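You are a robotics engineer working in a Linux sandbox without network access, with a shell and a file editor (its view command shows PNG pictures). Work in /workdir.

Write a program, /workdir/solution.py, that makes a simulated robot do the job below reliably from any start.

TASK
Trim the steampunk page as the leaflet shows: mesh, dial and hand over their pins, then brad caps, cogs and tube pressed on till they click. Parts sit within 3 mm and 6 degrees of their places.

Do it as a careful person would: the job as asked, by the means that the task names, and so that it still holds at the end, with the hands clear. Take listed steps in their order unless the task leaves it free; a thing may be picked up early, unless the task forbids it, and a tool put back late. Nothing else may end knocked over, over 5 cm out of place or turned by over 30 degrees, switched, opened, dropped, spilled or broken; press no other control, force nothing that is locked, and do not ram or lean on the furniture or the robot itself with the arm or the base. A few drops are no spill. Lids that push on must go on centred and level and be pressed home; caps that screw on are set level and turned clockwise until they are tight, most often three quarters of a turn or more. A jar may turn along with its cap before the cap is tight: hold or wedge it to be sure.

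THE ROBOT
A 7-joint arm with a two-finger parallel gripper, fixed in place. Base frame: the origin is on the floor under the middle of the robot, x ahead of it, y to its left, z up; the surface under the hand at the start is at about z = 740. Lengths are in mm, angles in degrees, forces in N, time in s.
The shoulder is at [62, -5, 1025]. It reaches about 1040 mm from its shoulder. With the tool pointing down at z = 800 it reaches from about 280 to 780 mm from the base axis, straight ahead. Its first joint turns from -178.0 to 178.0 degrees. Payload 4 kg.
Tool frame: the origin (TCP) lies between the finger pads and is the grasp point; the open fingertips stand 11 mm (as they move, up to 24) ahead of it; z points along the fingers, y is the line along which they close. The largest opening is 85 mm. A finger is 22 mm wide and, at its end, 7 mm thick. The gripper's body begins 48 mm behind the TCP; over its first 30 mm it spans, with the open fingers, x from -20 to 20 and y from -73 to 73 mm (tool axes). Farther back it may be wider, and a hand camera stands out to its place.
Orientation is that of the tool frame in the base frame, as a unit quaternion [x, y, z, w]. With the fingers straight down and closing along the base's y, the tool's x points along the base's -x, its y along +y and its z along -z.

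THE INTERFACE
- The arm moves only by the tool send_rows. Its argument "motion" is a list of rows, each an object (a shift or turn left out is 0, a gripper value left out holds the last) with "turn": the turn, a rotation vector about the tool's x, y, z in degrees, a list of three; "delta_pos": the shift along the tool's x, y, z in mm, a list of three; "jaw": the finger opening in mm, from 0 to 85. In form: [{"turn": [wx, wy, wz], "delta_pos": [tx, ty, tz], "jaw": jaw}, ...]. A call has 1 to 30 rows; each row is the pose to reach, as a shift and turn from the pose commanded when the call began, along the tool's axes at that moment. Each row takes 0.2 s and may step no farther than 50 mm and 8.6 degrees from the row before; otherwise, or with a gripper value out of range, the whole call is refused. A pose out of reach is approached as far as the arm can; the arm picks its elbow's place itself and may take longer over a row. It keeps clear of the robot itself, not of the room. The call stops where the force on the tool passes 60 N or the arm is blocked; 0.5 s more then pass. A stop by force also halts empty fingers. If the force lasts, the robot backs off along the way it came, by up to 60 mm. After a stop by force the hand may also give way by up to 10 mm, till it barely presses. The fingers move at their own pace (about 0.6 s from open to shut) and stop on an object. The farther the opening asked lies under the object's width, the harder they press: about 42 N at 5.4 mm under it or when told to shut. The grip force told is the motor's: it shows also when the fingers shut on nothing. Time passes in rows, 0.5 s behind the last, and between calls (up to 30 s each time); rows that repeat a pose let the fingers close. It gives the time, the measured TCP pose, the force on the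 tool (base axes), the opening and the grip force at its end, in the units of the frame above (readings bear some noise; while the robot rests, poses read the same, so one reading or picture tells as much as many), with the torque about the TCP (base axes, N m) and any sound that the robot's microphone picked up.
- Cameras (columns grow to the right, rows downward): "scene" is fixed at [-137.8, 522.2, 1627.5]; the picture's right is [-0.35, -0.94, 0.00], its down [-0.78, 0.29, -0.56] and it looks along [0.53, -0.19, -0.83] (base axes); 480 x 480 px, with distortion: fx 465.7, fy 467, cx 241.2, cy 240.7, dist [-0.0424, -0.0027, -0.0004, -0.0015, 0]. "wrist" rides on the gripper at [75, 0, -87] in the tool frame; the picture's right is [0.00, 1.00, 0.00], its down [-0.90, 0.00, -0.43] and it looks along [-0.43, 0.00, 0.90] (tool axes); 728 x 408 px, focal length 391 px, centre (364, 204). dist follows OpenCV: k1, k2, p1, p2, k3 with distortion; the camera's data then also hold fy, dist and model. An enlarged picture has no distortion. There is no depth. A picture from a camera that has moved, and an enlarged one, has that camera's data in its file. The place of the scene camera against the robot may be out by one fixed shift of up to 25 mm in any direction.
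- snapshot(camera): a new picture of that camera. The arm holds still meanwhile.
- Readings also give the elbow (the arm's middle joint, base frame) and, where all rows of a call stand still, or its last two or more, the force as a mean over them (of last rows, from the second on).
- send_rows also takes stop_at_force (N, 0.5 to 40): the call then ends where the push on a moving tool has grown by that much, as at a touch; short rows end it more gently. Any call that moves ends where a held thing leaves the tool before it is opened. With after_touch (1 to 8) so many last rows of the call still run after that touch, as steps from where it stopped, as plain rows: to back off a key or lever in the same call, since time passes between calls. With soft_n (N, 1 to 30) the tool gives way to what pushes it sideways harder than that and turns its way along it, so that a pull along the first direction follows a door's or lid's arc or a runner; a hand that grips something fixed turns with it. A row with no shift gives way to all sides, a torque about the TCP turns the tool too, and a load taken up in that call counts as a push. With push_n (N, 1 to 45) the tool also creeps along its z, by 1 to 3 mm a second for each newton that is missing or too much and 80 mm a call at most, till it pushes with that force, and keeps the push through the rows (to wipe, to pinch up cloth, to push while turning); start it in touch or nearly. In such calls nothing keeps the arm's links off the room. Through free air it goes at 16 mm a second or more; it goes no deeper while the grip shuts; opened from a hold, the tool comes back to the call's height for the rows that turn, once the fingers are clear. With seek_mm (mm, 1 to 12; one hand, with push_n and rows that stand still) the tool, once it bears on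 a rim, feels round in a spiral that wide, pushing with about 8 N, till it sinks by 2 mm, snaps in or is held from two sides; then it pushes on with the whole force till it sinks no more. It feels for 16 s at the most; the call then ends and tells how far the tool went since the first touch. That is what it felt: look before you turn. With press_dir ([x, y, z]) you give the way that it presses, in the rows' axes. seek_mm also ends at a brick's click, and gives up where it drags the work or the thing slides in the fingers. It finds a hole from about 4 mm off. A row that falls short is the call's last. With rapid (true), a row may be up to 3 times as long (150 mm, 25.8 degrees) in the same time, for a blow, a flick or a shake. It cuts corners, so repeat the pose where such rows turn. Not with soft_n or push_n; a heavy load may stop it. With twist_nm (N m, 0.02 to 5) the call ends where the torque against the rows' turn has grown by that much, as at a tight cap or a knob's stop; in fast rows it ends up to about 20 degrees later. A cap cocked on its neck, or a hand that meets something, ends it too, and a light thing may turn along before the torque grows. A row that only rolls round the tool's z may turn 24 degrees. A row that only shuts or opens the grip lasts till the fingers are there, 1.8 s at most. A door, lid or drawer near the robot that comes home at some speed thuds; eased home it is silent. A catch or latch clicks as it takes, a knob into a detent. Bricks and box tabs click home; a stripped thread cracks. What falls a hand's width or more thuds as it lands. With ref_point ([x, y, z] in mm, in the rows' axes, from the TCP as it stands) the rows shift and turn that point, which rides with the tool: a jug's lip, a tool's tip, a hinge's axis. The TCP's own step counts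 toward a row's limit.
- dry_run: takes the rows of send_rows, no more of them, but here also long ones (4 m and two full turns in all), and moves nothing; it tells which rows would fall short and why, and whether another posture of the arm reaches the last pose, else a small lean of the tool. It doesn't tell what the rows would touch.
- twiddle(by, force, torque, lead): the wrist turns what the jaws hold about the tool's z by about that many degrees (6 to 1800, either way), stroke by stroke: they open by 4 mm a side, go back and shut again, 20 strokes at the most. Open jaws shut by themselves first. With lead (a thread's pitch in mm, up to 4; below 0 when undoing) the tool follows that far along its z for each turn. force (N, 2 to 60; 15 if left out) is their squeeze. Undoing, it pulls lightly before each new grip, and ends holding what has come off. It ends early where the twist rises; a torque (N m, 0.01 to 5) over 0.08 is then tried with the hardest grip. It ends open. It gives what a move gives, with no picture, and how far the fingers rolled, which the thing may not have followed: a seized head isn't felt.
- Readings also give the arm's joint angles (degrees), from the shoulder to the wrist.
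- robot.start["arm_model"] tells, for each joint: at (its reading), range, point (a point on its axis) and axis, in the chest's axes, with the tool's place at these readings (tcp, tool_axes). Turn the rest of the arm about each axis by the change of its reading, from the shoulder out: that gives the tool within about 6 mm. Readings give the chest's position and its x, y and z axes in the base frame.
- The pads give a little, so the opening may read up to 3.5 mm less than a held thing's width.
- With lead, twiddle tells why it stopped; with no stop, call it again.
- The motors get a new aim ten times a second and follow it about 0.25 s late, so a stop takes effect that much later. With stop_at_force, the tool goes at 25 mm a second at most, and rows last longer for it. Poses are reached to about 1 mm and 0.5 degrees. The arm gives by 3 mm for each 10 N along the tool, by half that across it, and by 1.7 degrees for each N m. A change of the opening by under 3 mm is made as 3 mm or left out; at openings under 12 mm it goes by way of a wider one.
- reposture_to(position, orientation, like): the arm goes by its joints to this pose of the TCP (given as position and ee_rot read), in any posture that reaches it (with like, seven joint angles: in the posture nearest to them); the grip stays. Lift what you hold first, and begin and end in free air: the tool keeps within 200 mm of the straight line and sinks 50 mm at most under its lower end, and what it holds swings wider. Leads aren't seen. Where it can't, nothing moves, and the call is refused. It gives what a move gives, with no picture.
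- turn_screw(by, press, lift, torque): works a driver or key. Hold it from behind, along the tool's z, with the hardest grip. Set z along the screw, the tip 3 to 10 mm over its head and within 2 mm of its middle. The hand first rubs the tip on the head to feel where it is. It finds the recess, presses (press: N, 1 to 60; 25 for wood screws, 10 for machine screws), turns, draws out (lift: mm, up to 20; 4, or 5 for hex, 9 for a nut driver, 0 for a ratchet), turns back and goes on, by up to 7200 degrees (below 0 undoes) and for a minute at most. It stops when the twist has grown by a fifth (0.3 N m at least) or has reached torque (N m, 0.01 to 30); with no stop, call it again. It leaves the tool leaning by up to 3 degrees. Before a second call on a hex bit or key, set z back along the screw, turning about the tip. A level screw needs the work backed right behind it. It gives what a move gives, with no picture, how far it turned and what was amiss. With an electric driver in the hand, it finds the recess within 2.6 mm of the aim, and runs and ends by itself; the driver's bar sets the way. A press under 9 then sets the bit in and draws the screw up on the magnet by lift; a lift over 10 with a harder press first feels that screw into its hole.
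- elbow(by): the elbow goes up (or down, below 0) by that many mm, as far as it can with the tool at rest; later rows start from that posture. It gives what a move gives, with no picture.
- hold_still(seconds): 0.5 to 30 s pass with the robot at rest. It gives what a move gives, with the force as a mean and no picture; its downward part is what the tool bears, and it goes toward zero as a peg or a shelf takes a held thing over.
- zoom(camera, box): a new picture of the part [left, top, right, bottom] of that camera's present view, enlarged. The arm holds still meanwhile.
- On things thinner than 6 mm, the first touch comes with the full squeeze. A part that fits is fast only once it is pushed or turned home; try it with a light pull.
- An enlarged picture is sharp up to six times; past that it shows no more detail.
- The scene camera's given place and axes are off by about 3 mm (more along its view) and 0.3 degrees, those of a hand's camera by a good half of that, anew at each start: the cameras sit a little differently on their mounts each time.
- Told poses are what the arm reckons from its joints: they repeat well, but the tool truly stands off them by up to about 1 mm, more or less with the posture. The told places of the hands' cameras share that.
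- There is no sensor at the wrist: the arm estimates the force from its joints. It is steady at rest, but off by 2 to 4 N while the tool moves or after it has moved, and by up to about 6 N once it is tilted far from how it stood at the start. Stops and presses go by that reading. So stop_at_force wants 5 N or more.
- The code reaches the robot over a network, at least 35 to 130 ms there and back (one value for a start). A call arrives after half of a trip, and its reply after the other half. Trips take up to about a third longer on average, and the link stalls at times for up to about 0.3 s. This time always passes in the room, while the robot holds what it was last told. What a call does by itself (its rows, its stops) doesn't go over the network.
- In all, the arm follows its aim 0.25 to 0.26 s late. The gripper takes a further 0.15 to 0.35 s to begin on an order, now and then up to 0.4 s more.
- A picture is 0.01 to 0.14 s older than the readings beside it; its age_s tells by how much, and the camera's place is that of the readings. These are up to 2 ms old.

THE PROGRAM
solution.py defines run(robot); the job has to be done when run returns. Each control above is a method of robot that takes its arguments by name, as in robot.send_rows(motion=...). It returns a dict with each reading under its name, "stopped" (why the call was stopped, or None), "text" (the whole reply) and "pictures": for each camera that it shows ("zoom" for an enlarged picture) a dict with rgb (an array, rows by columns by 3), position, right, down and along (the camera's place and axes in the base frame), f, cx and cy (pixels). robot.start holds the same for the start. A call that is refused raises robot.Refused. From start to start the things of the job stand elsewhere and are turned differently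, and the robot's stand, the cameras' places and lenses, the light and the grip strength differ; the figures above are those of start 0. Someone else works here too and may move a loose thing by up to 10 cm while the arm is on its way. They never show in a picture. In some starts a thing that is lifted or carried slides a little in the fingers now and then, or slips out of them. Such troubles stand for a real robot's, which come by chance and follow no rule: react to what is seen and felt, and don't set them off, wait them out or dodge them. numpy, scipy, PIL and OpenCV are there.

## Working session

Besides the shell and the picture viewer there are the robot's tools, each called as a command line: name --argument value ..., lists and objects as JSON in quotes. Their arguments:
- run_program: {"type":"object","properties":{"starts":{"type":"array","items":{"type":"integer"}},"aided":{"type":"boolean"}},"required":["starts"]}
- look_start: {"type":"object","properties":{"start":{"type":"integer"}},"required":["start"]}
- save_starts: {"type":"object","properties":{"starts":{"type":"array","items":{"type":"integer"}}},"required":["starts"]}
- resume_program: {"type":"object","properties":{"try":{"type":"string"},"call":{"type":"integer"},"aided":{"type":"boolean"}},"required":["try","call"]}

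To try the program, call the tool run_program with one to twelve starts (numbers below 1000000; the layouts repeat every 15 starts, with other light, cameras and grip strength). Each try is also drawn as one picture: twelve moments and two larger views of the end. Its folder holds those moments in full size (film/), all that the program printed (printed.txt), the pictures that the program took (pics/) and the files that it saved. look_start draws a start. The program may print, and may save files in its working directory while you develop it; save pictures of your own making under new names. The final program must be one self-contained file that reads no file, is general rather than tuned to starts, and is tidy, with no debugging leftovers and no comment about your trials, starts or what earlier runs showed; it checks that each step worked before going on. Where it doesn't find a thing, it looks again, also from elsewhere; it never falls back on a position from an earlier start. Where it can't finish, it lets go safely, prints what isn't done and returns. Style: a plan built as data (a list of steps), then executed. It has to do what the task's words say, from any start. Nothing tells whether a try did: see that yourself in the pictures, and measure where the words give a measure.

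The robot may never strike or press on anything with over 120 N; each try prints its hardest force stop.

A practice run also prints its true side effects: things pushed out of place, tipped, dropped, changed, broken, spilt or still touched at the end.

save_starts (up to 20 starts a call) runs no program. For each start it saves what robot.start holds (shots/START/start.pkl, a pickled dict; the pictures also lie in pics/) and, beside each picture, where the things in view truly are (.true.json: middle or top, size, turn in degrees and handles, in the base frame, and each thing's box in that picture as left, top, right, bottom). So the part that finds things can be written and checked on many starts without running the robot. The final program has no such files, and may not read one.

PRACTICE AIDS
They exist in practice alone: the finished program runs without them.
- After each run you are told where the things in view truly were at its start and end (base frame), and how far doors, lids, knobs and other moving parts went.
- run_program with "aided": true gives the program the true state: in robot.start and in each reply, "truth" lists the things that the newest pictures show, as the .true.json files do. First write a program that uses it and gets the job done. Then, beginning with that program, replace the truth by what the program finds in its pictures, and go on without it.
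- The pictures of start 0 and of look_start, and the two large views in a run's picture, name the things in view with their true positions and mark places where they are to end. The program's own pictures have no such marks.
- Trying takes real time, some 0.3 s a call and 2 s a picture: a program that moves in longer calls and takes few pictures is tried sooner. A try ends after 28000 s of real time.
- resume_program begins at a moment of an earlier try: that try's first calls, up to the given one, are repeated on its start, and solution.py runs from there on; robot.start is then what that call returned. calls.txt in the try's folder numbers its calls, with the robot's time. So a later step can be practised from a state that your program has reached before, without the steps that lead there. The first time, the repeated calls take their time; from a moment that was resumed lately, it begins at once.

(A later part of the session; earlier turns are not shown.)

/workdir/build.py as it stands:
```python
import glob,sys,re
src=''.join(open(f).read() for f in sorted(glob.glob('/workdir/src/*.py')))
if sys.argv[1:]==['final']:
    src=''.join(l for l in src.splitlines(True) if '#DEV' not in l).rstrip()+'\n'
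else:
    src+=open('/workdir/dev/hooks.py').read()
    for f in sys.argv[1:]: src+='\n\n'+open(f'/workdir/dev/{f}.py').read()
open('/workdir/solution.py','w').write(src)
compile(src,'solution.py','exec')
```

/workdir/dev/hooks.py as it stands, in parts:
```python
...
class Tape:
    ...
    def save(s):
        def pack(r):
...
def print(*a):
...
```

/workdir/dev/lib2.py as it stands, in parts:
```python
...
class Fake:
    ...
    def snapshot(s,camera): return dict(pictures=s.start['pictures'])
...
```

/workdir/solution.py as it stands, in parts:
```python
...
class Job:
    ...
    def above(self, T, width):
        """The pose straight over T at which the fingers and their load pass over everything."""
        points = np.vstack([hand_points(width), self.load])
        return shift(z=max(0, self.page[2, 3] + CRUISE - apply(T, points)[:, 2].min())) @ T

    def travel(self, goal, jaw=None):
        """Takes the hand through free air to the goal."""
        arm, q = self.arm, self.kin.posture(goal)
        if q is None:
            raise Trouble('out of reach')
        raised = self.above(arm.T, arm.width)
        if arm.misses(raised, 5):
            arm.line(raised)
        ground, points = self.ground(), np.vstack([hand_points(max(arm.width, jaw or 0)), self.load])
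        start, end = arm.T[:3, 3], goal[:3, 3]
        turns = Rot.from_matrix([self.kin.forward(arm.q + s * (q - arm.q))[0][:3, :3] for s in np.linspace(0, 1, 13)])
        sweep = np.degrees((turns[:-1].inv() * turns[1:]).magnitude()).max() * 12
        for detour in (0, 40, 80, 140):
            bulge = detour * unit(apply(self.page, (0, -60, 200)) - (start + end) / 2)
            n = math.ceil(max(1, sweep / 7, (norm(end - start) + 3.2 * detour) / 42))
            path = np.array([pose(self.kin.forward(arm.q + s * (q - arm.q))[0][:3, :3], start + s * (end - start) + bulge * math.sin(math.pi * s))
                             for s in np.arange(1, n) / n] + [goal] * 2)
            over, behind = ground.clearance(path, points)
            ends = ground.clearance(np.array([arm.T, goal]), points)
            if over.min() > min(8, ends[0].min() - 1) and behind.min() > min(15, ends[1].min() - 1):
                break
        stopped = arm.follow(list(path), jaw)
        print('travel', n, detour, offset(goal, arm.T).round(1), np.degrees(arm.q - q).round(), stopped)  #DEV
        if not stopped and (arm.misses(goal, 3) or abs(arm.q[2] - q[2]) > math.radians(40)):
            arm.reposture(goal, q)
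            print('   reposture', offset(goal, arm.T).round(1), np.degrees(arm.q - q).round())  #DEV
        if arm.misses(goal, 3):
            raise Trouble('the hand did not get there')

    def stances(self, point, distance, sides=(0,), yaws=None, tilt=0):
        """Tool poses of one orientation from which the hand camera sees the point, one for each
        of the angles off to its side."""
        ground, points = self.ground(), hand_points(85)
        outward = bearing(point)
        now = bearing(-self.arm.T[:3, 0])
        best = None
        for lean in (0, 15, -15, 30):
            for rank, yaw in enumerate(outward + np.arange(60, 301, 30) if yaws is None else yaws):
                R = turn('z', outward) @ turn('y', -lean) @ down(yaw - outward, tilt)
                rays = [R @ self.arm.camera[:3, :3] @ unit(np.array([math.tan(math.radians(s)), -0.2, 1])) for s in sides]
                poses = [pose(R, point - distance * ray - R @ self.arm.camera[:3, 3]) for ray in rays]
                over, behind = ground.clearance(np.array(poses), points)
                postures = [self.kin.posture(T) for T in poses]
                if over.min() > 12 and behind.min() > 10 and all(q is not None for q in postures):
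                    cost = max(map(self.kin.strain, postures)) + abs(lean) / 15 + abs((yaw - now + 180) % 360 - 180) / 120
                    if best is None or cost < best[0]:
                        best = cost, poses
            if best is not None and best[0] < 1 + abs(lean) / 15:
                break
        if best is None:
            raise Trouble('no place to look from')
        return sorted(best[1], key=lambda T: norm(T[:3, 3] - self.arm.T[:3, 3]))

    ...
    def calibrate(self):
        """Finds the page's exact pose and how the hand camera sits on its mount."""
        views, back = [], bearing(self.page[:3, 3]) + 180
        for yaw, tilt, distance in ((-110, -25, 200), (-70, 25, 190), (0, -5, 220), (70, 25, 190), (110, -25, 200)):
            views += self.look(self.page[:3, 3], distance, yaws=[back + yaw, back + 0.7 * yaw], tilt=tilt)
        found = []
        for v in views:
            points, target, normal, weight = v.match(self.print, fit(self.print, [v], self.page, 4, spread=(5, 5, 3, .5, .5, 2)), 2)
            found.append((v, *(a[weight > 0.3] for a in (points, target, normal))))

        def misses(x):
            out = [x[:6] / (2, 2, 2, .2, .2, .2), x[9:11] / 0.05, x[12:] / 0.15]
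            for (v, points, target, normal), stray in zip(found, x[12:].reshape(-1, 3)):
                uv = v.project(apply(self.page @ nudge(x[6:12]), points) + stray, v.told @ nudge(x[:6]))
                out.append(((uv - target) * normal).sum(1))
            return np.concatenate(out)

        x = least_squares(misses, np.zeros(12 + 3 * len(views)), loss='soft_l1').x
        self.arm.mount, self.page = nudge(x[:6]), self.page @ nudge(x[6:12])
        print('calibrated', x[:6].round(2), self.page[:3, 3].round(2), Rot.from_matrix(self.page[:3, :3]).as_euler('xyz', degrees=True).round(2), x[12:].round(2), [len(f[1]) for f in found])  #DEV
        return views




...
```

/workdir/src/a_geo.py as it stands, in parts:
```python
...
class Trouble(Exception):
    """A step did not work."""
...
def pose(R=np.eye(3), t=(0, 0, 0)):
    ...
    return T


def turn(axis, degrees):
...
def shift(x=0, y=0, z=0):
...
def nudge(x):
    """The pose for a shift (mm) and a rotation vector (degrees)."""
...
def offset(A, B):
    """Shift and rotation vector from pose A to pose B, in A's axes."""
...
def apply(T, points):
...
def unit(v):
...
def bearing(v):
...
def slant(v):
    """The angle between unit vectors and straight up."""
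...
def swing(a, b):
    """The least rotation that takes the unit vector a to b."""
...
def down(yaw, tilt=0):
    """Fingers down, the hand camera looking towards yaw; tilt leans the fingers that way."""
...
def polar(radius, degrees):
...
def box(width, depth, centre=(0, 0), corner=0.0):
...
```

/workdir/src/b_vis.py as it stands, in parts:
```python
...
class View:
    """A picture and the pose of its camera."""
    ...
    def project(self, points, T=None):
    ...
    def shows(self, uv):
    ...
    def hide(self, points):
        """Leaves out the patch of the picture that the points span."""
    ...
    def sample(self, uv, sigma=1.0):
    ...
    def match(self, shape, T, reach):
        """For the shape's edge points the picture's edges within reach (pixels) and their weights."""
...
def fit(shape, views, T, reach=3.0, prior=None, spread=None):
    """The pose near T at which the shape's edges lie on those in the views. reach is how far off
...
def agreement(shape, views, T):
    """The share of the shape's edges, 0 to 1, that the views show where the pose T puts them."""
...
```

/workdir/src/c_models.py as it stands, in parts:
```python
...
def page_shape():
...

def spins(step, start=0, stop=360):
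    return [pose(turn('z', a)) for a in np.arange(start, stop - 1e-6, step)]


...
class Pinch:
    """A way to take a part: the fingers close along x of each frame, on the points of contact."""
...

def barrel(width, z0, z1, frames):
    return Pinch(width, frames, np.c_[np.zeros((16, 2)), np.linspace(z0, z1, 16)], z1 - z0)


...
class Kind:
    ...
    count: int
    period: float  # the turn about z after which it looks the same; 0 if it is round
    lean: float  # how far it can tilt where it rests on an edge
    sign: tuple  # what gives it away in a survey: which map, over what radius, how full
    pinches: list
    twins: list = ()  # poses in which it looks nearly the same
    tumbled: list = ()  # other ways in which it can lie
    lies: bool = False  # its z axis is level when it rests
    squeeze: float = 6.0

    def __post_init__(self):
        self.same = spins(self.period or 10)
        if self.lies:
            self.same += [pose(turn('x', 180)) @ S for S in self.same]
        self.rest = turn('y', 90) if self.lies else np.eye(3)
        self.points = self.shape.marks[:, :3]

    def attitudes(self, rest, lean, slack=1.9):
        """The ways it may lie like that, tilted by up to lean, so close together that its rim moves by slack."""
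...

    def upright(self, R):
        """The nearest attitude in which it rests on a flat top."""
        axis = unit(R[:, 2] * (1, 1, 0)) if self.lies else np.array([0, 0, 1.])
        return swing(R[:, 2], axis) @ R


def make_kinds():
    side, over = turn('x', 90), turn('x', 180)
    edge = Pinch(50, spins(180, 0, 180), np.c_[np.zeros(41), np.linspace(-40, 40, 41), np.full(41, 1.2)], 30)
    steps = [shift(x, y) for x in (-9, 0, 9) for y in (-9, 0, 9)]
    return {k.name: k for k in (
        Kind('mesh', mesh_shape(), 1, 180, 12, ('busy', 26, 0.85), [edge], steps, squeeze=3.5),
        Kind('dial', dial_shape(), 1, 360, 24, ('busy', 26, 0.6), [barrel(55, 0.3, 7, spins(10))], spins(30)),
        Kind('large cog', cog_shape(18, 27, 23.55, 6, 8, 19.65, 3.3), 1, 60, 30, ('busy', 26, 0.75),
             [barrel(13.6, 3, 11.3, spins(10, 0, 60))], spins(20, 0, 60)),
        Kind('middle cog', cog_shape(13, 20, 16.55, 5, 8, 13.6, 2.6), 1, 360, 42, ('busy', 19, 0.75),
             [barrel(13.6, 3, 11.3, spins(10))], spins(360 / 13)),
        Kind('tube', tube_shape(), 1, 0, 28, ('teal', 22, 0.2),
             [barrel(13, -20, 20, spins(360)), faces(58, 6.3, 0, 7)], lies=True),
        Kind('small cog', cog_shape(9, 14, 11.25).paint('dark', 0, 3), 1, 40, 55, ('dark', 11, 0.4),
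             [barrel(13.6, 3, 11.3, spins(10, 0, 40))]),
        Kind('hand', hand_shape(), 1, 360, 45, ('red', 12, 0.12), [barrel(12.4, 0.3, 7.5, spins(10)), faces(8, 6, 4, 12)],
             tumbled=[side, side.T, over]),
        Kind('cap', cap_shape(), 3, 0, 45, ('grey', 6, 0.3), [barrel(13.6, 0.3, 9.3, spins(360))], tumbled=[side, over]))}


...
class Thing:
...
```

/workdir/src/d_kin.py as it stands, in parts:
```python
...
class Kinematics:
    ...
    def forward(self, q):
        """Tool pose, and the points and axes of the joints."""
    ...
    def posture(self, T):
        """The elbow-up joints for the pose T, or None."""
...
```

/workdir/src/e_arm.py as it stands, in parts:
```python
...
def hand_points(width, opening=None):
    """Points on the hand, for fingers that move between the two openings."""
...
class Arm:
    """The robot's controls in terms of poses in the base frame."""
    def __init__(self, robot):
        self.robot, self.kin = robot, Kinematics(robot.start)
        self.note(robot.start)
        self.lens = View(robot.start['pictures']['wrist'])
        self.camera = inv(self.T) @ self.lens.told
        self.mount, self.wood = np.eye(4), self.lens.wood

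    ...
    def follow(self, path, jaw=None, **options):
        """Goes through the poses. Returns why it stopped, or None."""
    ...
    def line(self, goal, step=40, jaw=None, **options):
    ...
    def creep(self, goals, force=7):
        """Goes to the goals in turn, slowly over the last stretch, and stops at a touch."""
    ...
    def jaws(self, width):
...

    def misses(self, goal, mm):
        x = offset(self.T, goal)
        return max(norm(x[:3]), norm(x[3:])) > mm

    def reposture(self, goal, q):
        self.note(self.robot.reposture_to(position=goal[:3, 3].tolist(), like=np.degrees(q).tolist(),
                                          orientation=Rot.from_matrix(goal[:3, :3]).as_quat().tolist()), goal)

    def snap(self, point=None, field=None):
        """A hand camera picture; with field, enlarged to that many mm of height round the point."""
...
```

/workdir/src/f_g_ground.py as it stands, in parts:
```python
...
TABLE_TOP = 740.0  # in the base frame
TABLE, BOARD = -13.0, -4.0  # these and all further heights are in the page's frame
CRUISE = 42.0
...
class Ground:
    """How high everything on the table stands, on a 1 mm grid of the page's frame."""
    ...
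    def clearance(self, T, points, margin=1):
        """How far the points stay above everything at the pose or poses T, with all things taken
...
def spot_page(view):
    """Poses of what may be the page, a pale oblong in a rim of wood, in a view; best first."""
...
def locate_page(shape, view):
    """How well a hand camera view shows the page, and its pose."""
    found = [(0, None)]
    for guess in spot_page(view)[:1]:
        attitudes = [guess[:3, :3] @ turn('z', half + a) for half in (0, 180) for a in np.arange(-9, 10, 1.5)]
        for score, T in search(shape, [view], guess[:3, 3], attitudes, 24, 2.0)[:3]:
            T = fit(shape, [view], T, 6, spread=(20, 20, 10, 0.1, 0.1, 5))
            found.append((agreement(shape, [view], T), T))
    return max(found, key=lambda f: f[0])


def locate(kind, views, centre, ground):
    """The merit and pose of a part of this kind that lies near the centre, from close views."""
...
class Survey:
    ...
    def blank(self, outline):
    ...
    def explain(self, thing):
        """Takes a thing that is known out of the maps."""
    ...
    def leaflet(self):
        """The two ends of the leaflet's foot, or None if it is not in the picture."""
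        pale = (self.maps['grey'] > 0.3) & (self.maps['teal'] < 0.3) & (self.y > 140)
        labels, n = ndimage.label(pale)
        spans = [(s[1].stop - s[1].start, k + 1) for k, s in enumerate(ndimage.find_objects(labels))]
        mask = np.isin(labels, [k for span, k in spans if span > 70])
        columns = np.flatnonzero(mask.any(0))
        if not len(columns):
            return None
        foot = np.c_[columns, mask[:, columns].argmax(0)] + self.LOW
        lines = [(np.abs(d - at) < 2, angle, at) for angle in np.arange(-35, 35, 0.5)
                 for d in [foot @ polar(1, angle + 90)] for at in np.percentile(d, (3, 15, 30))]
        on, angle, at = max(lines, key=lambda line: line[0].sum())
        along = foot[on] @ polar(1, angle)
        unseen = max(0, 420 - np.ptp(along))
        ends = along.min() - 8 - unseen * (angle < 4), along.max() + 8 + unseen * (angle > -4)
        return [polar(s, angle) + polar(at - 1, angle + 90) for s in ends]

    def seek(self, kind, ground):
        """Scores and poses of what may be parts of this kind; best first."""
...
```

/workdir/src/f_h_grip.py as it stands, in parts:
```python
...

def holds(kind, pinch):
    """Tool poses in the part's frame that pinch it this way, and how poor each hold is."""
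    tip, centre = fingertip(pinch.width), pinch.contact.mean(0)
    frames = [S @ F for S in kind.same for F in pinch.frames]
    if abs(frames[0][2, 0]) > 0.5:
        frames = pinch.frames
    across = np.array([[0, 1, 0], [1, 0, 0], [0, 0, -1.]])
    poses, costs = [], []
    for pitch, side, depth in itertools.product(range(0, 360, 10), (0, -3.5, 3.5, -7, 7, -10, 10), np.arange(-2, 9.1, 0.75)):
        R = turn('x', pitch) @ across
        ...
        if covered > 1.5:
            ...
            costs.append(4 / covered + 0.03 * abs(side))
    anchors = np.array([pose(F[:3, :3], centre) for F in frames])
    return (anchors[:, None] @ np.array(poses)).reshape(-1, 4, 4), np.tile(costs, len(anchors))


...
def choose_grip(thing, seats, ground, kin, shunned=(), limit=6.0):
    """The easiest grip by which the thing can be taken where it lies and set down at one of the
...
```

```bash
cd /workdir; python - <<'E'
p='src/c_models.py'; s=open(p).read()
s=s.replace("""def barrel(width, z0, z1, frames):
    return Pinch(width, frames,""","""def barrel(width, z0, z1):
    return Pinch(width, spins(10),""")
import re
s=re.sub(r"(barrel\([^()]*?), spins\([^()]*\)\)",r"\1)",s)
s=s.replace("Pinch(50, spins(180, 0, 180)","Pinch(50, spins(180)")
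s=s.replace("""def spins(step, start=0, stop=360):
    return [pose(turn('z', a)) for a in np.arange(start, stop - 1e-6, step)]""","""def spins(step, stop=360):
    return [pose(turn('z', a)) for a in np.arange(0, stop - 1e-6, step)]""").replace("spins(20, 0, 60)","spins(20, 60)")
s=s.replace("""    squeeze: float = 6.0
""","""    squeeze: float = 6.0  # how far under its width the fingers are told to close
""")
s=s.replace("""        self.points = self.shape.marks[:, :3]
""","""        self.points = self.shape.marks[:, :3]
        self.field = max(60, 2.3 * self.shape.radius + 20)
""")
s=s.replace('''    def upright(self, R):''','''    def nearest(self, T, like):
        """Of the poses in which it looks as at T, the one that is turned least from like."""
        T = max((T @ S for S in self.same), key=lambda U: np.trace(U[:3, :3].T @ like[:3, :3]))
        return T if self.period else pose(swing(like[:3, 2], T[:3, 2]) @ like[:3, :3], T[:3, 3])

    def upright(self, R):''')
open(p,'w').write(s)
p='src/f_h_grip.py'; s=open(p).read()
s=s.replace("""    frames = [S @ F for S in kind.same for F in pinch.frames]
    if abs(frames[0][2, 0]) > 0.5:
        frames = pinch.frames
""","").replace("for F in frames])","for F in pinch.frames])").replace("def holds(kind, pinch)","def holds(pinch)").replace("holds(kind, pinch)","holds(pinch)").replace("that pinch it this way","for this pinch")
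open(p,'w').write(s)
p='src/f_g_ground.py'; s=open(p).read()
s=s.replace("""    return max(found, key=lambda f: f[0])


class Survey""","""    score, T = max(found, key=lambda f: f[0])
    return score, T if kind.period else T @ pose(turn('z', bearing(T[2, :2]) + 90))


class Survey""")
open(p,'w').write(s)
E
grep -n "barrel(\|faces(" src/c_models.py
cat > src/g_job.py <<'E'
# ---------------------------------------------------------------- looking about

class Bench:
    """What is known of the table, and the ways to move over it and look at it."""

    def __init__(self, robot):
        self.robot, self.arm = robot, Arm(robot)
        self.kin, self.kinds, self.artwork = self.arm.kin, make_kinds(), page_shape()
        self.page, self.leaflet = None, [(-330, 165), (330, 165)]
        self.things, self.held, self.load = [], None, np.zeros((0, 3))
        self.first_survey = None

    def ground(self, without=None):
        return Ground(self.page, self.leaflet, [t for t in self.things if t is not without and t is not self.held])

    def above(self, T):
        """The pose straight over T at which the fingers and their load pass over everything."""
        points = np.vstack([hand_points(min(self.arm.width, 20), self.arm.width), self.load])
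        return shift(z=max(0, self.page[2, 3] + CRUISE - apply(T, points)[:, 2].min())) @ T

    def rise(self):
        raised = self.above(self.arm.aim)
        if self.arm.misses(raised, 4):
            self.arm.line(raised, 15)

    def travel(self, goal, jaw=None):
        """Takes the hand through free air to the goal."""
        arm, q = self.arm, self.kin.posture(goal)
        if q is None:
            raise Trouble('out of reach')
        self.rise()
        self.mind_load()
        ground, points = self.ground(), np.vstack([hand_points(max(arm.width, jaw or 0)), self.load])
        start, end = arm.aim[:3, 3], goal[:3, 3]
        turns = Rot.from_matrix([self.kin.forward(arm.q + s * (q - arm.q))[0][:3, :3] for s in np.linspace(0, 1, 13)])
        sweep = np.degrees((turns[:-1].inv() * turns[1:]).magnitude()).max() * 12
        for detour in (0, 20, 40, 80, 140):
            bulge = detour * unit(apply(self.page, (0, -60, 200)) - (start + end) / 2)
            n = math.ceil(max(1, sweep / 6.5, (norm(end - start) + 3.2 * detour) / 42))
            path = np.array([pose(self.kin.forward(arm.q + s * (q - arm.q))[0][:3, :3], start + s * (end - start) + bulge * math.sin(math.pi * s))
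                             for s in np.arange(1, n) / n] + [goal] * 2)
            if ground.clearance(path, points, 5).min() > min(10, ground.clearance(np.array([arm.T, goal]), points, 5).min() - 1):
                break
        stopped = arm.follow(list(path), jaw)
        if detour or stopped or arm.misses(goal, 2): print('      travel', n, detour, offset(goal, arm.T).round(1), np.degrees(arm.q - q).round(), stopped)  #DEV
        self.mind_load()
        if not stopped and (arm.misses(goal, 3) or abs(arm.q[2] - q[2]) > math.radians(40)):
            arm.reposture(goal, q)
            print('      reposture', offset(goal, arm.T).round(1), np.degrees(arm.q - q).round())  #DEV
            self.mind_load()
        if arm.misses(goal, 3):
            raise Trouble('the hand did not get there')

    def mind_load(self):
        if self.held and not self.arm.gripping():
            self.things.remove(self.held)
            self.held, self.load = None, np.zeros((0, 3))
            raise Trouble('it slipped out of the fingers')

    def stances(self, point, distance, sides=(0,), yaws=None, tilt=0):
        """Tool poses of one orientation from which the hand camera sees the point, one for each
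        of the angles off to its side."""
        ground, points = self.ground(), hand_points(85)
        outward, now, best = bearing(point), bearing(-self.arm.T[:3, 0]), None
        for lean in (0, 15, -15, 30):
            for yaw in outward + np.arange(60, 301, 30) if yaws is None else yaws:
                R = turn('z', outward) @ turn('y', -lean) @ down(yaw - outward, tilt)
                rays = [R @ self.arm.camera[:3, :3] @ unit(np.array([math.tan(math.radians(s)), -0.2, 1])) for s in sides]
                poses = [pose(R, point - distance * ray - R @ self.arm.camera[:3, 3]) for ray in rays]
                postures = [self.kin.posture(T) for T in poses]
                if ground.clearance(np.array(poses), points, 8).min() > 8 and all(q is not None for q in postures):
                    cost = max(map(self.kin.strain, postures)) + abs(lean) / 15 + abs((yaw - now + 180) % 360 - 180) / 120
                    if best is None or cost < best[0]:
                        best = cost, poses
            if best is not None and best[0] < 1 + abs(lean) / 15:
                break
        if best is None:
            raise Trouble('no place to look from')
        return sorted(best[1], key=lambda T: norm(T[:3, 3] - self.arm.T[:3, 3]))

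    def look(self, point, distance, field=None, **how):
        views = []
        for T in self.stances(point, distance, **how):
            self.travel(T, 85)
            views.append(self.arm.snap(point, field))
        return views

    def find_page(self):
        """Looks from high up where the scene camera suggests, then all round."""
        guesses = [T[:2, 3] for T in spot_page(View(self.robot.snapshot(camera='scene')['pictures']['scene']))]
        for at in guesses[:1] + [polar(r, a) for r in (540, 440) for a in (45, 20, 70, -5, -30, -55, 95, -80)]:
            goal = pose(down(bearing(at)), (*(unit(at) * np.clip(norm(at) - 130, 330, 560)), TABLE_TOP + 340))
            q = self.kin.posture(goal)
            if q is not None:
                self.arm.reposture(goal, q)
                score, T = locate_page(self.artwork, self.arm.snap())
                if score > 0.35:
                    self.page = T
                    return self.calibrate()
        raise Trouble('the page was not found')

    def calibrate(self):
        """Finds the page's exact pose and how the hand camera sits on its mount."""
        views, back = [], bearing(self.page[:3, 3]) + 180
        for yaw, tilt, distance in ((-110, -25, 200), (-70, 25, 190), (0, -5, 220), (70, 25, 190), (110, -25, 200)):
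            views += self.look(self.page[:3, 3], distance, yaws=[back + yaw, back + 0.7 * yaw], tilt=tilt)
        found = []
        for v in views:
            points, target, normal, weight = v.match(self.artwork, fit(self.artwork, [v], self.page, 6, spread=(8, 8, 5, .5, .5, 2)), 2)
            found.append((v, *(a[weight > 0.3] for a in (points, target, normal))))

        def misses(x):
            out = [x[:6] / (2, 2, 2, .2, .2, .2), Rot.from_matrix((self.page @ nudge(x[6:12]))[:3, :3]).as_euler('xyz', degrees=True)[:2] / 0.05, x[12:] / 0.15]
            for (v, points, target, normal), stray in zip(found, x[12:].reshape(-1, 3)):
                uv = v.project(apply(self.page @ nudge(x[6:12]), points) + stray, v.told @ nudge(x[:6]))
                out.append(((uv - target) * normal).sum(1))
            return np.concatenate(out)

        x = least_squares(misses, np.zeros(12 + 3 * len(views)), loss='soft_l1').x
        self.arm.mount, self.page = nudge(x[:6]), self.page @ nudge(x[6:12])
        print('calibrated', x[:6].round(2), self.page[:3, 3].round(2), Rot.from_matrix(self.page[:3, :3]).as_euler('xyz', degrees=True).round(2), np.abs(x[12:]).max().round(2), [len(f[1]) for f in found])  #DEV

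    def survey(self):
        """Looks over the board and the table round it, and lists the loose parts anew."""
        yaw, stations = bearing(self.page[:3, 0]), [(x, 0) for x in range(-340, 341, 170)]
        if apply(inv(self.page), self.arm.T[:3, 3])[0] > 0:
            stations.reverse()
        views = [v for at in stations for v in self.look(apply(self.page, (*at, 0)), 390, 255, yaws=[yaw, yaw + 180], tilt=-10)]
        wood = apply(self.page, [(x, y, BOARD) for x in np.r_[-300:-110:10, 120:310:10] for y in range(-140, 141, 10)])
        self.arm.wood = np.median(np.vstack([v.sample(v.project(wood))[v.shows(v.project(wood))] for v in views]), 0)
        for v in views:
            v.wood = self.arm.wood
        survey = Survey(views, self.page)
        self.leaflet = survey.leaflet()
        survey.blank(box(191, 255))
        self.things = [t for t in self.things if t.placed]
        ground = self.ground()
        for kind in self.kinds.values():
            loose = kind.count - sum(t.kind is kind for t in self.things)
            for score, T in survey.seek(kind, ground)[:loose] if loose else []:
                self.things.append(Thing(kind, T))
                survey.explain(self.things[-1])
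                print('  seen', kind.name, '%.2f' % score, apply(inv(self.page), self.things[-1].middle).round())  #DEV

    def inspect(self, thing):
        """Looks closely at a loose part from two sides."""
        kind, centre = thing.kind, thing.middle
        score, T = locate(kind, self.look(centre, 180, kind.field, sides=(-24, 24)), centre, self.ground(thing))
        print('  close', kind.name, '%.2f' % score, apply(inv(self.page), apply(T, kind.shape.middle)).round(1), 'tilt %.0f' % slant(T[:3, 2]))  #DEV
        if score < 0.35:
            self.things.remove(thing)
            raise Trouble('it is not where it was seen')
        thing.T = T


E
cat > src/h_fit.py <<'E'
# ---------------------------------------------------------------- fitting the parts

@dataclass
class Step:
    part: str
    place: tuple  # on the page
    yaw: float
    entry: float  # how far over its place the part clears its pins or clips
    click: bool


PLAN = [Step('mesh', (-50, 35, 0), 0, 10.2, False),
        Step('dial', (40, 62, 0), 0, 24, False),
        Step('hand', (40, 62, 8), 30, 16, False),
        Step('cap', (-50, 71, 2.4), 0, 7.8, True),
        Step('cap', (-50, -1, 2.4), 0, 7.8, True),
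        Step('cap', (40, 62, 16), 0, 8, True),
        Step('large cog', (50, -70, 2), 0, 8.2, True),
        Step('middle cog', (16.4, -36.4, 2), 0, 8.2, True),
        Step('small cog', (44.7, -16.6, 2), 0, 8.2, True),
        Step('tube', (-46, -88, 9), 0, 9, True)]


class Fitter(Bench):
    def seat(self, step, page=None):
        return (self.page if page is None else page) @ pose(turn('z', step.yaw) @ self.kinds[step.part].rest, step.place)

    def take(self, thing, grip):
        """Picks the thing up; it is looked at once more from just above."""
        arm, kind = self.arm, thing.kind
        self.travel(self.above(thing.T @ grip.hold @ shift(z=-12)), 85)
        view = arm.snap(thing.middle, kind.field)
        T = fit(kind.shape, [view], thing.T, 1.6, spread=(0.6, 0.6, 0.2, 0.3, 0.3, 1))
        print('   pre %.2f' % agreement(kind.shape, [view], T), offset(thing.T, T).round(1))  #DEV
        if agreement(kind.shape, [view], T) < 0.3:
            raise Trouble('it has moved')
        thing.T = T if kind.period else kind.nearest(T, thing.T)
        at = thing.T @ grip.hold
        arm.jaws(grip.opening)
        if arm.creep([at @ shift(z=-12), at @ shift(z=-5), at]):
            if arm.misses(at, 2.5):
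                raise Trouble('the fingers met something')
            arm.line(shift(z=0.5) @ arm.aim)
        arm.jaws(grip.width - kind.squeeze)
        print('   gripped', offset(at, arm.T).round(1), arm.width, arm.reply['grasp_force'], arm.reply['contact_force'])  #DEV
        if not arm.gripping() or abs(arm.width - grip.width + 1) > 3:
            arm.jaws(grip.opening)
            raise Trouble('the fingers missed it')
        centred = inv(arm.T) @ thing.T
        centred[1, 3] = inv(grip.hold)[1, 3]
        self.carry(thing, centred)
        self.rise()
        self.mind_load()

    def carry(self, thing, inside):
        """Notes that the thing is in the fingers at that pose of the tool frame."""
        self.held, self.inside, self.load = thing, inside, apply(inside, thing.kind.points)

    def gauge(self):
        """Sees how the held thing sits in the fingers."""
        arm, kind = self.arm, self.held.kind
        view = arm.snap(apply(arm.T @ self.inside, kind.shape.middle), 0.8 * kind.field)
        T = fit(kind.shape, [view], arm.T @ self.inside, 2.5, spread=(1.5, 1.5, 0.5, 1, 1, 2))
        print('   gauge %.2f' % agreement(kind.shape, [view], T), offset(arm.T @ self.inside, T).round(1))  #DEV
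        self.carry(self.held, inv(arm.T) @ T)

    def sight_page(self):
        """The page's pose as the hand camera sees it from here."""
        view = self.arm.snap()
        for thing in self.things:
            view.hide(apply(self.arm.T @ self.inside if thing is self.held else thing.T, thing.kind.points))
        page = fit(self.artwork, [view], self.page, 1.6, spread=(1, 1, 0.3, 0.02, 0.02, 0.1))
        print('   page %.2f' % agreement(self.artwork, [view], page), offset(self.page, page).round(2))  #DEV
        return page

    def let_go(self, opening):
        arm = self.arm
        arm.jaws(opening)
        if self.held:
            self.held.T = arm.T @ self.inside
        self.held, self.load = None, np.zeros((0, 3))
        arm.line(arm.aim @ shift(z=-12), 6)
        self.rise()

    def put_on(self, step, grip):
        arm, kind = self.arm, self.held.kind
        hover = shift(z=step.entry + 9) @ grip.seat @ inv(self.inside)
        self.travel(self.above(hover))
        arm.line(hover, 10)
        self.gauge()
        seat = kind.nearest(self.seat(step, self.sight_page()), arm.T @ self.inside)
        home = seat @ inv(self.inside)
        arm.line(shift(z=step.entry + 5) @ home, 10)
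        arm.creep([shift(z=-0.5) @ home])
        print('   down', offset(self.page, self.page @ shift(*(arm.T[:3, 3] - home[:3, 3]) @ self.page[:3, :3]))[:3].round(1), arm.reply['contact_force'])  #DEV
        if step.click:
            for force in (10, 20, 30, 40):  #DEV
                arm.follow([arm.aim] * 5, push_n=force, press_dir=(-arm.aim[2, :3]).tolist())  #DEV
                print('   push', force, (arm.T[:3, 3] - home[:3, 3]).round(1), arm.reply['contact_force'])  #DEV
                if 'click' in arm.reply['text']: break  #DEV
        thing = self.held
        self.let_go(grip.width + 7)
        thing.T, thing.placed = seat, True

    def check(self, step):
        kind, seat = self.kinds[step.part], self.seat(step)
        views = self.look(apply(seat, kind.shape.middle), 180, max(100, kind.field), sides=(-24, 24))
        T = fit(kind.shape, views, seat, 2.5)
        page = fit(self.artwork, views, self.page, 1.6, spread=(1, 1, 1, 0.02, 0.02, 0.1))
        print('   check %.2f' % agreement(kind.shape, views, T), offset(self.seat(step, page), T).round(1), offset(self.page, page).round(1))  #DEV

    def fit_part(self, step):
        kind = self.kinds[step.part]
        thing = next(t for t in self.things if t.kind is kind and not t.placed)
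        self.inspect(thing)
        grip = choose_grip(thing, [(self.seat(step) @ S, 0, -0.3 if step.click else 2.5) for S in kind.same], self.ground(thing), self.kin)
        if grip is None:
            raise Trouble('no grip')
        self.take(thing, grip)
        self.put_on(step, grip)
        self.check(step)


def run(robot):
    fitter = Fitter(robot)
    fitter.find_page()
    fitter.survey()
    for step in PLAN:
        print('==', step.part, fitter.arm.reply['t'])  #DEV
        for attempt in range(3):
            try:
                fitter.fit_part(step)
                break
            except Trouble as trouble:
                print('TROUBLE', trouble)  #DEV
                fitter.let_go(fitter.arm.width + 6)
                fitter.survey()
E
python - <<'E'
p='/workdir/src/e_arm.py'; s=open(p).read()
s=s.replace('''    def misses(self''','''    def gripping(self):
        return self.reply['grasp_force'] > 4 and self.width > 3

    def misses(self''')
open(p,'w').write(s)
p='/workdir/src/f_g_ground.py'; s=open(p).read()
s=s.replace('''        """The two ends of the leaflet's foot, or None if it is not in the picture."""''','''        """The two ends of the leaflet's foot; the leaflet is taken out of the maps."""''')
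s=s.replace("""        if not len(columns):
            return None
""","""        if not len(columns):
            return [(-330, 240), (330, 240)]
""")
s=s.replace("""        return [polar(s, angle) + polar(at - 1, angle + 90) for s in ends]
""","""        left, right, left_back, right_back = (polar(s, angle) + polar(at + d, angle + 90) for d in (-1, 300) for s in ends)
        self.blank(np.array([left, right, left_back, right_back]))
        return [left, right]
""")
open(p,'w').write(s)
E
cat > dev/main.py <<'E'
_run = run
def run(robot):
    robot = Tape(robot)
    try:
        _run(robot)
    except Exception:
        traceback.print_exc(); print(traceback.format_exc())
    robot.save()
E
python build.py main
```

```text
70:def barrel(width, z0, z1):
74:def faces(width, radius, z, length):
127:        Kind('dial', dial_shape(), 1, 360, 24, ('busy', 26, 0.6), [barrel(55, 0.3, 7)], spins(30)),
129:             [barrel(13.6, 3, 11.3)], spins(20, 60)),
131:             [barrel(13.6, 3, 11.3)], spins(360 / 13)),
133:             [barrel(13, -20, 20), faces(58, 6.3, 0, 7)], lies=True),
135:             [barrel(13.6, 3, 11.3)]),
136:        Kind('hand', hand_shape(), 1, 360, 45, ('red', 12, 0.12), [barrel(12.4, 0.3, 7.5), faces(8, 6, 4, 12)],
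138:        Kind('cap', cap_shape(), 3, 0, 45, ('grey', 6, 0.3), [barrel(13.6, 0.3, 9.3)], tumbled=[side, over]))}
```

run_program --starts '[0]' --aided true

```text
start 0: the program ran to its end; ended at 486 s after 297 calls; force stops 0; side effects: none; picture: runs/012_start0/film.png
truly, at the start (base frame, mm): stiffened mesh patch middle [308.0, 576.0, 758.0], turned -45.0 degrees; pocket watch dial middle [688.0, 269.0, 750.0], turned -66.0 degrees; red watch hand middle [594.0, 278.0, 753.0], turned 61.0 degrees; silver brad cap middle [289.0, 280.0, 746.0], turned -18.0 degrees; silver brad cap middle [377.0, 234.0, 755.0], turned -11.0 degrees; silver brad cap middle [544.0, 173.0, 755.0], turned -108.0 degrees; large page cog middle [237.0, 491.0, 756.0], turned 62.0 degrees; middle page cog middle [182.0, 639.0, 756.0], turned 32.0 degrees; small page cog middle [153.0, 475.0, 756.0], turned 42.0 degrees; teal glitter tube middle [269.0, 714.0, 756.0], turned 140.0 degrees; mesh-printed board page middle [378.0, 414.0, 763.0], turned -45.0 degrees; page project board middle [378.0, 414.0, 748.0], turned -45.0 degrees
truly, at the end (base frame, mm): stiffened mesh patch middle [379.0, 466.0, 761.0], turned -45.0 degrees; pocket watch dial middle [456.0, 435.0, 757.0], turned -45.0 degrees; silver brad cap middle [451.0, 430.0, 775.0], turned 138.0 degrees; silver brad cap middle [428.0, 469.0, 760.0], turned -142.0 degrees; silver brad cap middle [352.0, 443.0, 769.0], turned 167.0 degrees; large page cog middle [364.0, 329.0, 763.0], turned -101.0 degrees; middle page cog middle [364.0, 377.0, 762.0], turned -45.0 degrees; small page cog middle [398.0, 371.0, 762.0], turned -124.0 degrees; teal glitter tube middle [284.0, 385.0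, 764.0], turned -45.0 degrees; mesh-printed board page middle [379.0, 414.0, 763.0], turned -45.0 degrees; page project board middle [378.0, 414.0, 748.0], turned -45.0 degrees
```

```bash
cd /workdir; sed 's/np.float..//g; s/array//; s/np.int64//' runs/012_start0/log.txt | tr -s ' ' | cut -c1-330
```

```text
 reposture [ 0. -0. -0. -0.1 -0.2 -0. ] [ 1. -0. 2. 0. -1. -0. 1.]
 reposture [-0.5 0.4 -0. -0.1 0.1 -0.2] [-2. 0. -3. -0. 2. -1. -2.]
calibrated [-0.47 -0.03 -0.92 0.12 0.05 -0.08] [378.26 413.52 752.8 ] [ 0.02 -0.02 -44.95] 0.35 [2092, 2304, 1784, 1875, 2050]
 seen mesh 0.65 [-165. 65. 5.]
 seen dial 0.67 [316. 103. -0.]
 seen large cog 0.53 [-155. -44. 3.]
 seen middle cog 0.62 [-298. 21. 3.]
 seen tube 0.60 [-290. 135. 3.]
 seen small cog 0.50 [-203. -115. 3.]
 seen hand 0.58 [248. 56. 0.]
 seen cap 0.66 [ 126. -128. 2.]
 seen cap 0.64 [287. -53. 2.]
 seen cap 0.57 [ 31. -158. -7.]
== mesh 45.6
 close mesh 0.87 [-165. 65.1 5.2] tilt 0
 grip cost 1.31 ((0.0), (0.0), (61), ([ 0. , 0. , -0.99]), (8.2), (0.2))
 pre 0.83 [ 0.1 -0.5 -0.1 -0.2 0.1 0. ]
 gripped [ 0.6 -0.1 -0.1 -0.3 0.1 -0.1] 50.1 19.7 [-0.7, 1.3, 0.6]
 gauge 0.83 [ 0.1 -0.1 -0.3 -0. -0.1 0. ]
 page 0.89 [ 0.07 0.27 -0.04 0. 0. 0.02]
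 ! stopped in row 3: the held thing left the tool; the commanded pose is now the measured one ['t: 72.2', 'position: [368.3, 474.4, 786.4]', 'contact_force: [-2.9, -2.1, 0.2]', 'gripper_width: 44.5', 'grasp_force: 0.1', 'stopped in row 3: the held thing left the tool; the commanded pose is now the measured one']
 down [-0.1 0.2 12.4] [-2.9, -2.1, 0.2]
 check 0.21 [-0.2 -0.5 1.3 0.2 0.7 -0.4] [ 0.2 0.1 -0. 0. -0. -0. ]
== dial 79.5
 close dial 0.76 [320.9 116.5 -2.8] tilt 15
 grip cost 0.98 ((15.0), (0.0), (66), ([ 0. , 0. , -2.52]), (1.0), (1.1))
 pre 0.81 [-0.1 0. -0.1 0.2 -0.2 -0.1]
 gripped [-0.2 -0.5 -0.4 -0.1 -0.1 -0.2] 54.0 24.9 [-1.0, -0.4, 1.4]
 gauge 0.80 [-0.3 -0.5 -0.3 -0.1 0.2 0.2]
 page 0.90 [ 0.3 0.11 -0.31 -0. -0. 0. ]
 down [0.1 0.5 0.1] [-1.0, -1.5, 2.4]
 check 0.87 [ 0.2 0.2 0.4 0.1 -0.1 -0.5] [ 0.3 0.5 0. -0. -0. 0. ]
== hand 120.1
 close hand 0.98 [248.8 56.4 -0. ] tilt 0
 grip cost 0.76 ((0.0), (0.0), (23.4), ([ 0. , 0. , -2.5]), (1.4), (2.0))
 pre 0.94 [ 0. -0.1 -0.1 -0.1 0. 0.1]
 gripped [ 0.2 0.4 0.7 0.1 -0.1 -0. ] 12.0 42.1 [-1.2, -2.0, 1.1]
 gauge 0.85 [-0.3 -0.4 -0.7 -0.2 -0.3 0. ]
 page 0.94 [ 0.22 0.45 -0.08 0. 0. 0.02]
 down [-0.3 -0.4 -0.6] [-0.5, -0.8, 1.3]
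 check 0.88 [ 0.2 0.3 0. -0.8 -0.7 0.4] [ 0.2 0.4 -0.2 -0. -0. -0. ]
== cap 156.8
 close cap 0.94 [ 125.9 -128.2 2. ] tilt 0
 grip cost 0.55 ((0.0), (0.0), (24.6), ([ 0. , 0. , -3.29]), (1.5), (1.6))
 reposture [-0.2 0.2 -0.4 0.2 0. -0.1] [ 1. -0. 2. 0. -1. -0. 1.]
 pre 0.87 [ 0.2 -0.1 -0. -0.1 -0. -0. ]
 gripped [-0.6 -0.3 -0.7 0.2 -0. -0.1] 13.2 41.5 [-2.3, -3.0, 2.0]
 reposture [ 0.1 -0. -0.2 0.2 0.1 0. ] [ 0. 0. 1. -0. -1. 0. 1.]
 gauge 0.78 [-0.3 1.4 0.3 -0.5 -0.3 0. ]
 page 0.81 [ 0.21 0.3 0. 0.01 0. -0. ]
 ! stopped in row 10: the force on the tool changed by as much as was asked; the commanded pose now lies on the row's line, as far along as the tool got ['t: 191.2', 'position: [394.0, 500.1, 790.2]', 'contact_force: [0.0, -1.2, -0.8]', 'gripper_width: 13.2', 'grasp_force: 41.4', "stopped in row 10: the force on the tool changed
 down [0.4 0.2 9. ] [0.0, -1.2, -0.8]
 push 10 [0.6 0.7 8.9] [-1.8, -3.2, 9.7]
 push 20 [0.8 1.8 8.3] [-3.1, -5.3, 19.4]
 push 30 [1.4 2.8 8.2] [-5.0, -8.6, 30.6]
 push 40 [1.9 3.7 7.8] [-6.0, -9.5, 40.1]
 check 0.25 [ 0.2 -0.9 -1. -0.4 0.4 4.9] [ 0.1 0.3 0.1 0. -0. 0. ]
== cap 207.1
 close cap 0.89 [288. -53.1 2. ] tilt 0
 grip cost 0.55 ((0.0), (0.0), (24.6), ([ 0. , 0. , -3.29]), (1.5), (1.6))
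 pre 0.89 [ 0.1 0. -0. -0.1 0. 0. ]
 gripped [ 0.3 -0.5 -0.2 -0. 0.2 -0.1] 13.2 41.5 [-0.2, -0.4, 1.5]
 gauge 0.78 [-0.3 0.2 -0.5 -0.7 0.1 0. ]
 page 0.87 [ 0.12 0.65 -0.12 0. -0. -0.01]
 ! stopped in row 8: the force on the tool changed by as much as was asked; the commanded pose now lies on the row's line, as far along as the tool got ['t: 231.6', 'position: [343.3, 449.7, 790.8]', 'contact_force: [-0.9, -0.6, 0.5]', 'gripper_width: 13.2', 'grasp_force: 41.9', "stopped in row 8: the force on the tool changed b
 down [0. 0.7 9.4] [-0.9, -0.6, 0.5]
 push 10 [0.7 0.6 9.3] [-2.7, -3.9, 9.7]
 push 20 [0.7 0.6 9.3] [-3.8, -5.5, 19.8]
 push 30 [1.4 1.8 7.6] [-5.1, -8.4, 30.5]
 push 40 [2. 2.7 7.5] [-6.0, -9.8, 40.2]
 check 0.34 [-0.3 -1.9 -0.6 -5.6 5.3 -0. ] [-0.1 0.6 0.2 0. -0. -0. ]
== cap 247.1
 close cap 0.93 [ 31.7 -157.7 -7. ] tilt 0
 grip cost 0.74 ((0.0), (0.0), (24.6), ([ 3.5 , 0. , -3.29]), (1.5), (1.6))
 pre 0.91 [-0.1 0.1 0. 0.1 -0. 0. ]
 gripped [ 0.4 -0.4 0. 0.1 -0. 0.1] 13.2 42.2 [-1.8, -0.5, 0.0]
 gauge 0.80 [ 0. 0.4 -0.2 0.6 -0.6 -0. ]
 page 0.90 [-0.14 0.25 -0.1 -0. -0. -0.01]
 down [ 0.2 -0.1 1.2] [-1.0, -2.1, 6.1]
 push 10 [0.5 0.3 1.1] [-2.2, -3.9, 11.4]
 push 20 [0.5 0.8 0.8] [-3.6, -6.9, 20.6]
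 push 30 [ 1.1 0.4 -3.3] [-5.3, -7.8, 27.8]
 push 40 [ 2. 1.2 -8. ] [-7.3, -11.0, 36.9]
 check 0.81 [-0.1 -0. 0.4 0. 0.4 9.3] [-0.1 0.3 -0.4 -0. -0. 0. ]
== large cog 290.2
 close large cog 0.83 [-155. -44.9 3. ] tilt 0
 grip cost 0.75 ((0.0), (0.0), (24.6), ([ 0. , 0. , -3.29]), (3.9), (5.9))
 pre 0.86 [ 0.2 -0. 0. 0. 0. 0. ]
 gripped [ 0.2 -0.3 -0.2 0.2 -0.1 -0.1] 13.7 41.8 [-0.1, -3.2, 0.4]
 reposture [ 0.2 -0.1 -0.1 0.1 0.1 0.1] [ 1. -0. 2. 0. -2. -0. 1.]
 gauge 0.18 [-0. 0.1 0. 0.1 0.5 0. ]
 page 0.83 [-0.27 0.31 -0.13 -0. 0. 0. ]
 ! stopped in row 12: the force on the tool changed by as much as was asked; the commanded pose now lies on the row's line, as far along as the tool got ['t: 323.5', 'position: [364.3, 329.1, 790.6]', 'contact_force: [-1.1, -1.1, 0.4]', 'gripper_width: 13.7', 'grasp_force: 42.0', "stopped in row 12: the force on the tool changed
 down [0.3 0.4 7.7] [-1.1, -1.1, 0.4]
 push 10 [0.5 0.2 7.6] [-1.6, -3.6, 10.3]
 push 20 [0.7 0.4 7.6] [-4.3, -4.9, 18.8]
 push 30 [0.9 0.7 7.2] [-5.3, -8.0, 30.7]
 push 40 [1. 0.9 7.1] [-6.7, -8.8, 40.4]
 check 0.15 [-0.1 -0.2 -0.6 0.3 1.5 0.4] [-0.3 0.6 0.1 0. -0. 0. ]
== middle cog 338.8
 close middle cog 0.86 [-298.2 20.4 2.6] tilt 0
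 grip cost 0.67 ((0.0), (0.0), (24.6), ([ 0. , 0. , -2.49]), (4.2), (6.6))
 pre 0.86 [-0.2 0.1 0.2 0.2 0.1 -0.1]
 gripped [-0.3 0.2 -0.3 0.1 0.2 -0.3] 14.0 26.3 [0.3, -1.8, 0.1]
 gauge 0.78 [-0.1 -0.4 -0. -0.3 -0.2 0.1]
 page 0.79 [-0.35 0.42 0.06 0. -0. -0.03]
 down [-0.6 0.2 1.1] [-1.2, -1.7, 5.0]
 push 10 [0. 0.6 1.1] [-2.2, -2.7, 9.0]
 push 20 [ 0.2 0.9 -0.6] [-3.8, -3.6, 20.0]
 push 30 [-0.1 0.6 -1.4] [-5.6, -6.2, 29.6]
 push 40 [-0.1 0.6 -1.6] [-7.4, -8.6, 39.2]
 check 0.83 [-0.1 0. 0.2 -0.9 -1.8 -0.3] [-0.4 0.3 -0. 0. -0. -0. ]
== small cog 383.5
 close small cog 0.83 [-203.3 -115.5 3. ] tilt 0
 grip cost 0.74 ((0.0), (0.0), (24.6), ([ 0. , 0. , -3.29]), (3.9), (5.9))
 pre 0.79 [-0. -0. 0. 0. 0. 0.1]
 gripped [ 0.1 -0.1 0.6 0. 0. 0.1] 13.7 41.7 [-0.7, -2.4, 1.0]
 reposture [ 0.4 0.2 0.2 -0.1 -0.1 -0.2] [ 0. -0. 0. 0. -0. -0. 0.]
 gauge 0.50 [ 0.2 -0.5 0. 0.4 0.5 -0.2]
 page 0.85 [ 0.47 0.02 -0.09 0.01 0. -0.01]
 down [-0.4 0. 1.5] [-3.1, -2.7, 3.3]
 push 10 [-0.3 0.5 1.4] [-4.2, -4.4, 9.0]
 push 20 [-0.2 0.8 1.3] [-6.6, -6.7, 19.9]
 push 30 [0.1 1.1 0.9] [-8.1, -8.2, 30.4]
 push 40 [-0.4 0.6 0.1] [-10.9, -10.7, 39.4]
 check 0.71 [-0.1 -0. -0. 0. -0.2 1.4] [ 0.5 0.8 -0.3 -0. -0. 0. ]
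== tube 431.8
 close tube 0.72 [-290.1 135.3 2.8] tilt 90
 grip cost 0.26 ((10.0), (0.0), (24), ([-0. , 0. , -1.79]), (2.6), (7.2))
 pre 0.89 [-0.3 -0.1 -0.1 -0. 0.2 0. ]
 gripped [ 0.4 -0.6 0. 0.1 -0.1 -0.3] 14.0 42.0 [0.0, -2.0, -0.1]
 reposture [ 0.1 0.1 -0.1 0.1 0. 0.1] [ 1. -0. 1. 0. -1. -0. 1.]
 gauge 0.83 [ 0.2 -0.5 -0. 0.4 -0.1 0. ]
 page 0.81 [ 0.32 0.69 0.02 -0. -0. 0. ]
 down [-0.5 0.4 2.1] [-0.8, -2.4, 6.6]
 push 10 [-0. 0.7 2. ] [-1.6, -3.5, 10.6]
 push 20 [-0.1 0.8 2. ] [-3.3, -4.9, 18.8]
 push 30 [-0.2 0.8 1.9] [-3.9, -8.2, 29.5]
 push 40 [-0.2 0.9 1.7] [-5.3, -10.2, 39.5]
 check 0.77 [-2.5 -0. 0.1 0. 0.1 -1.3] [-0.1 0.8 -0.2 0. 0. -0. ]
```

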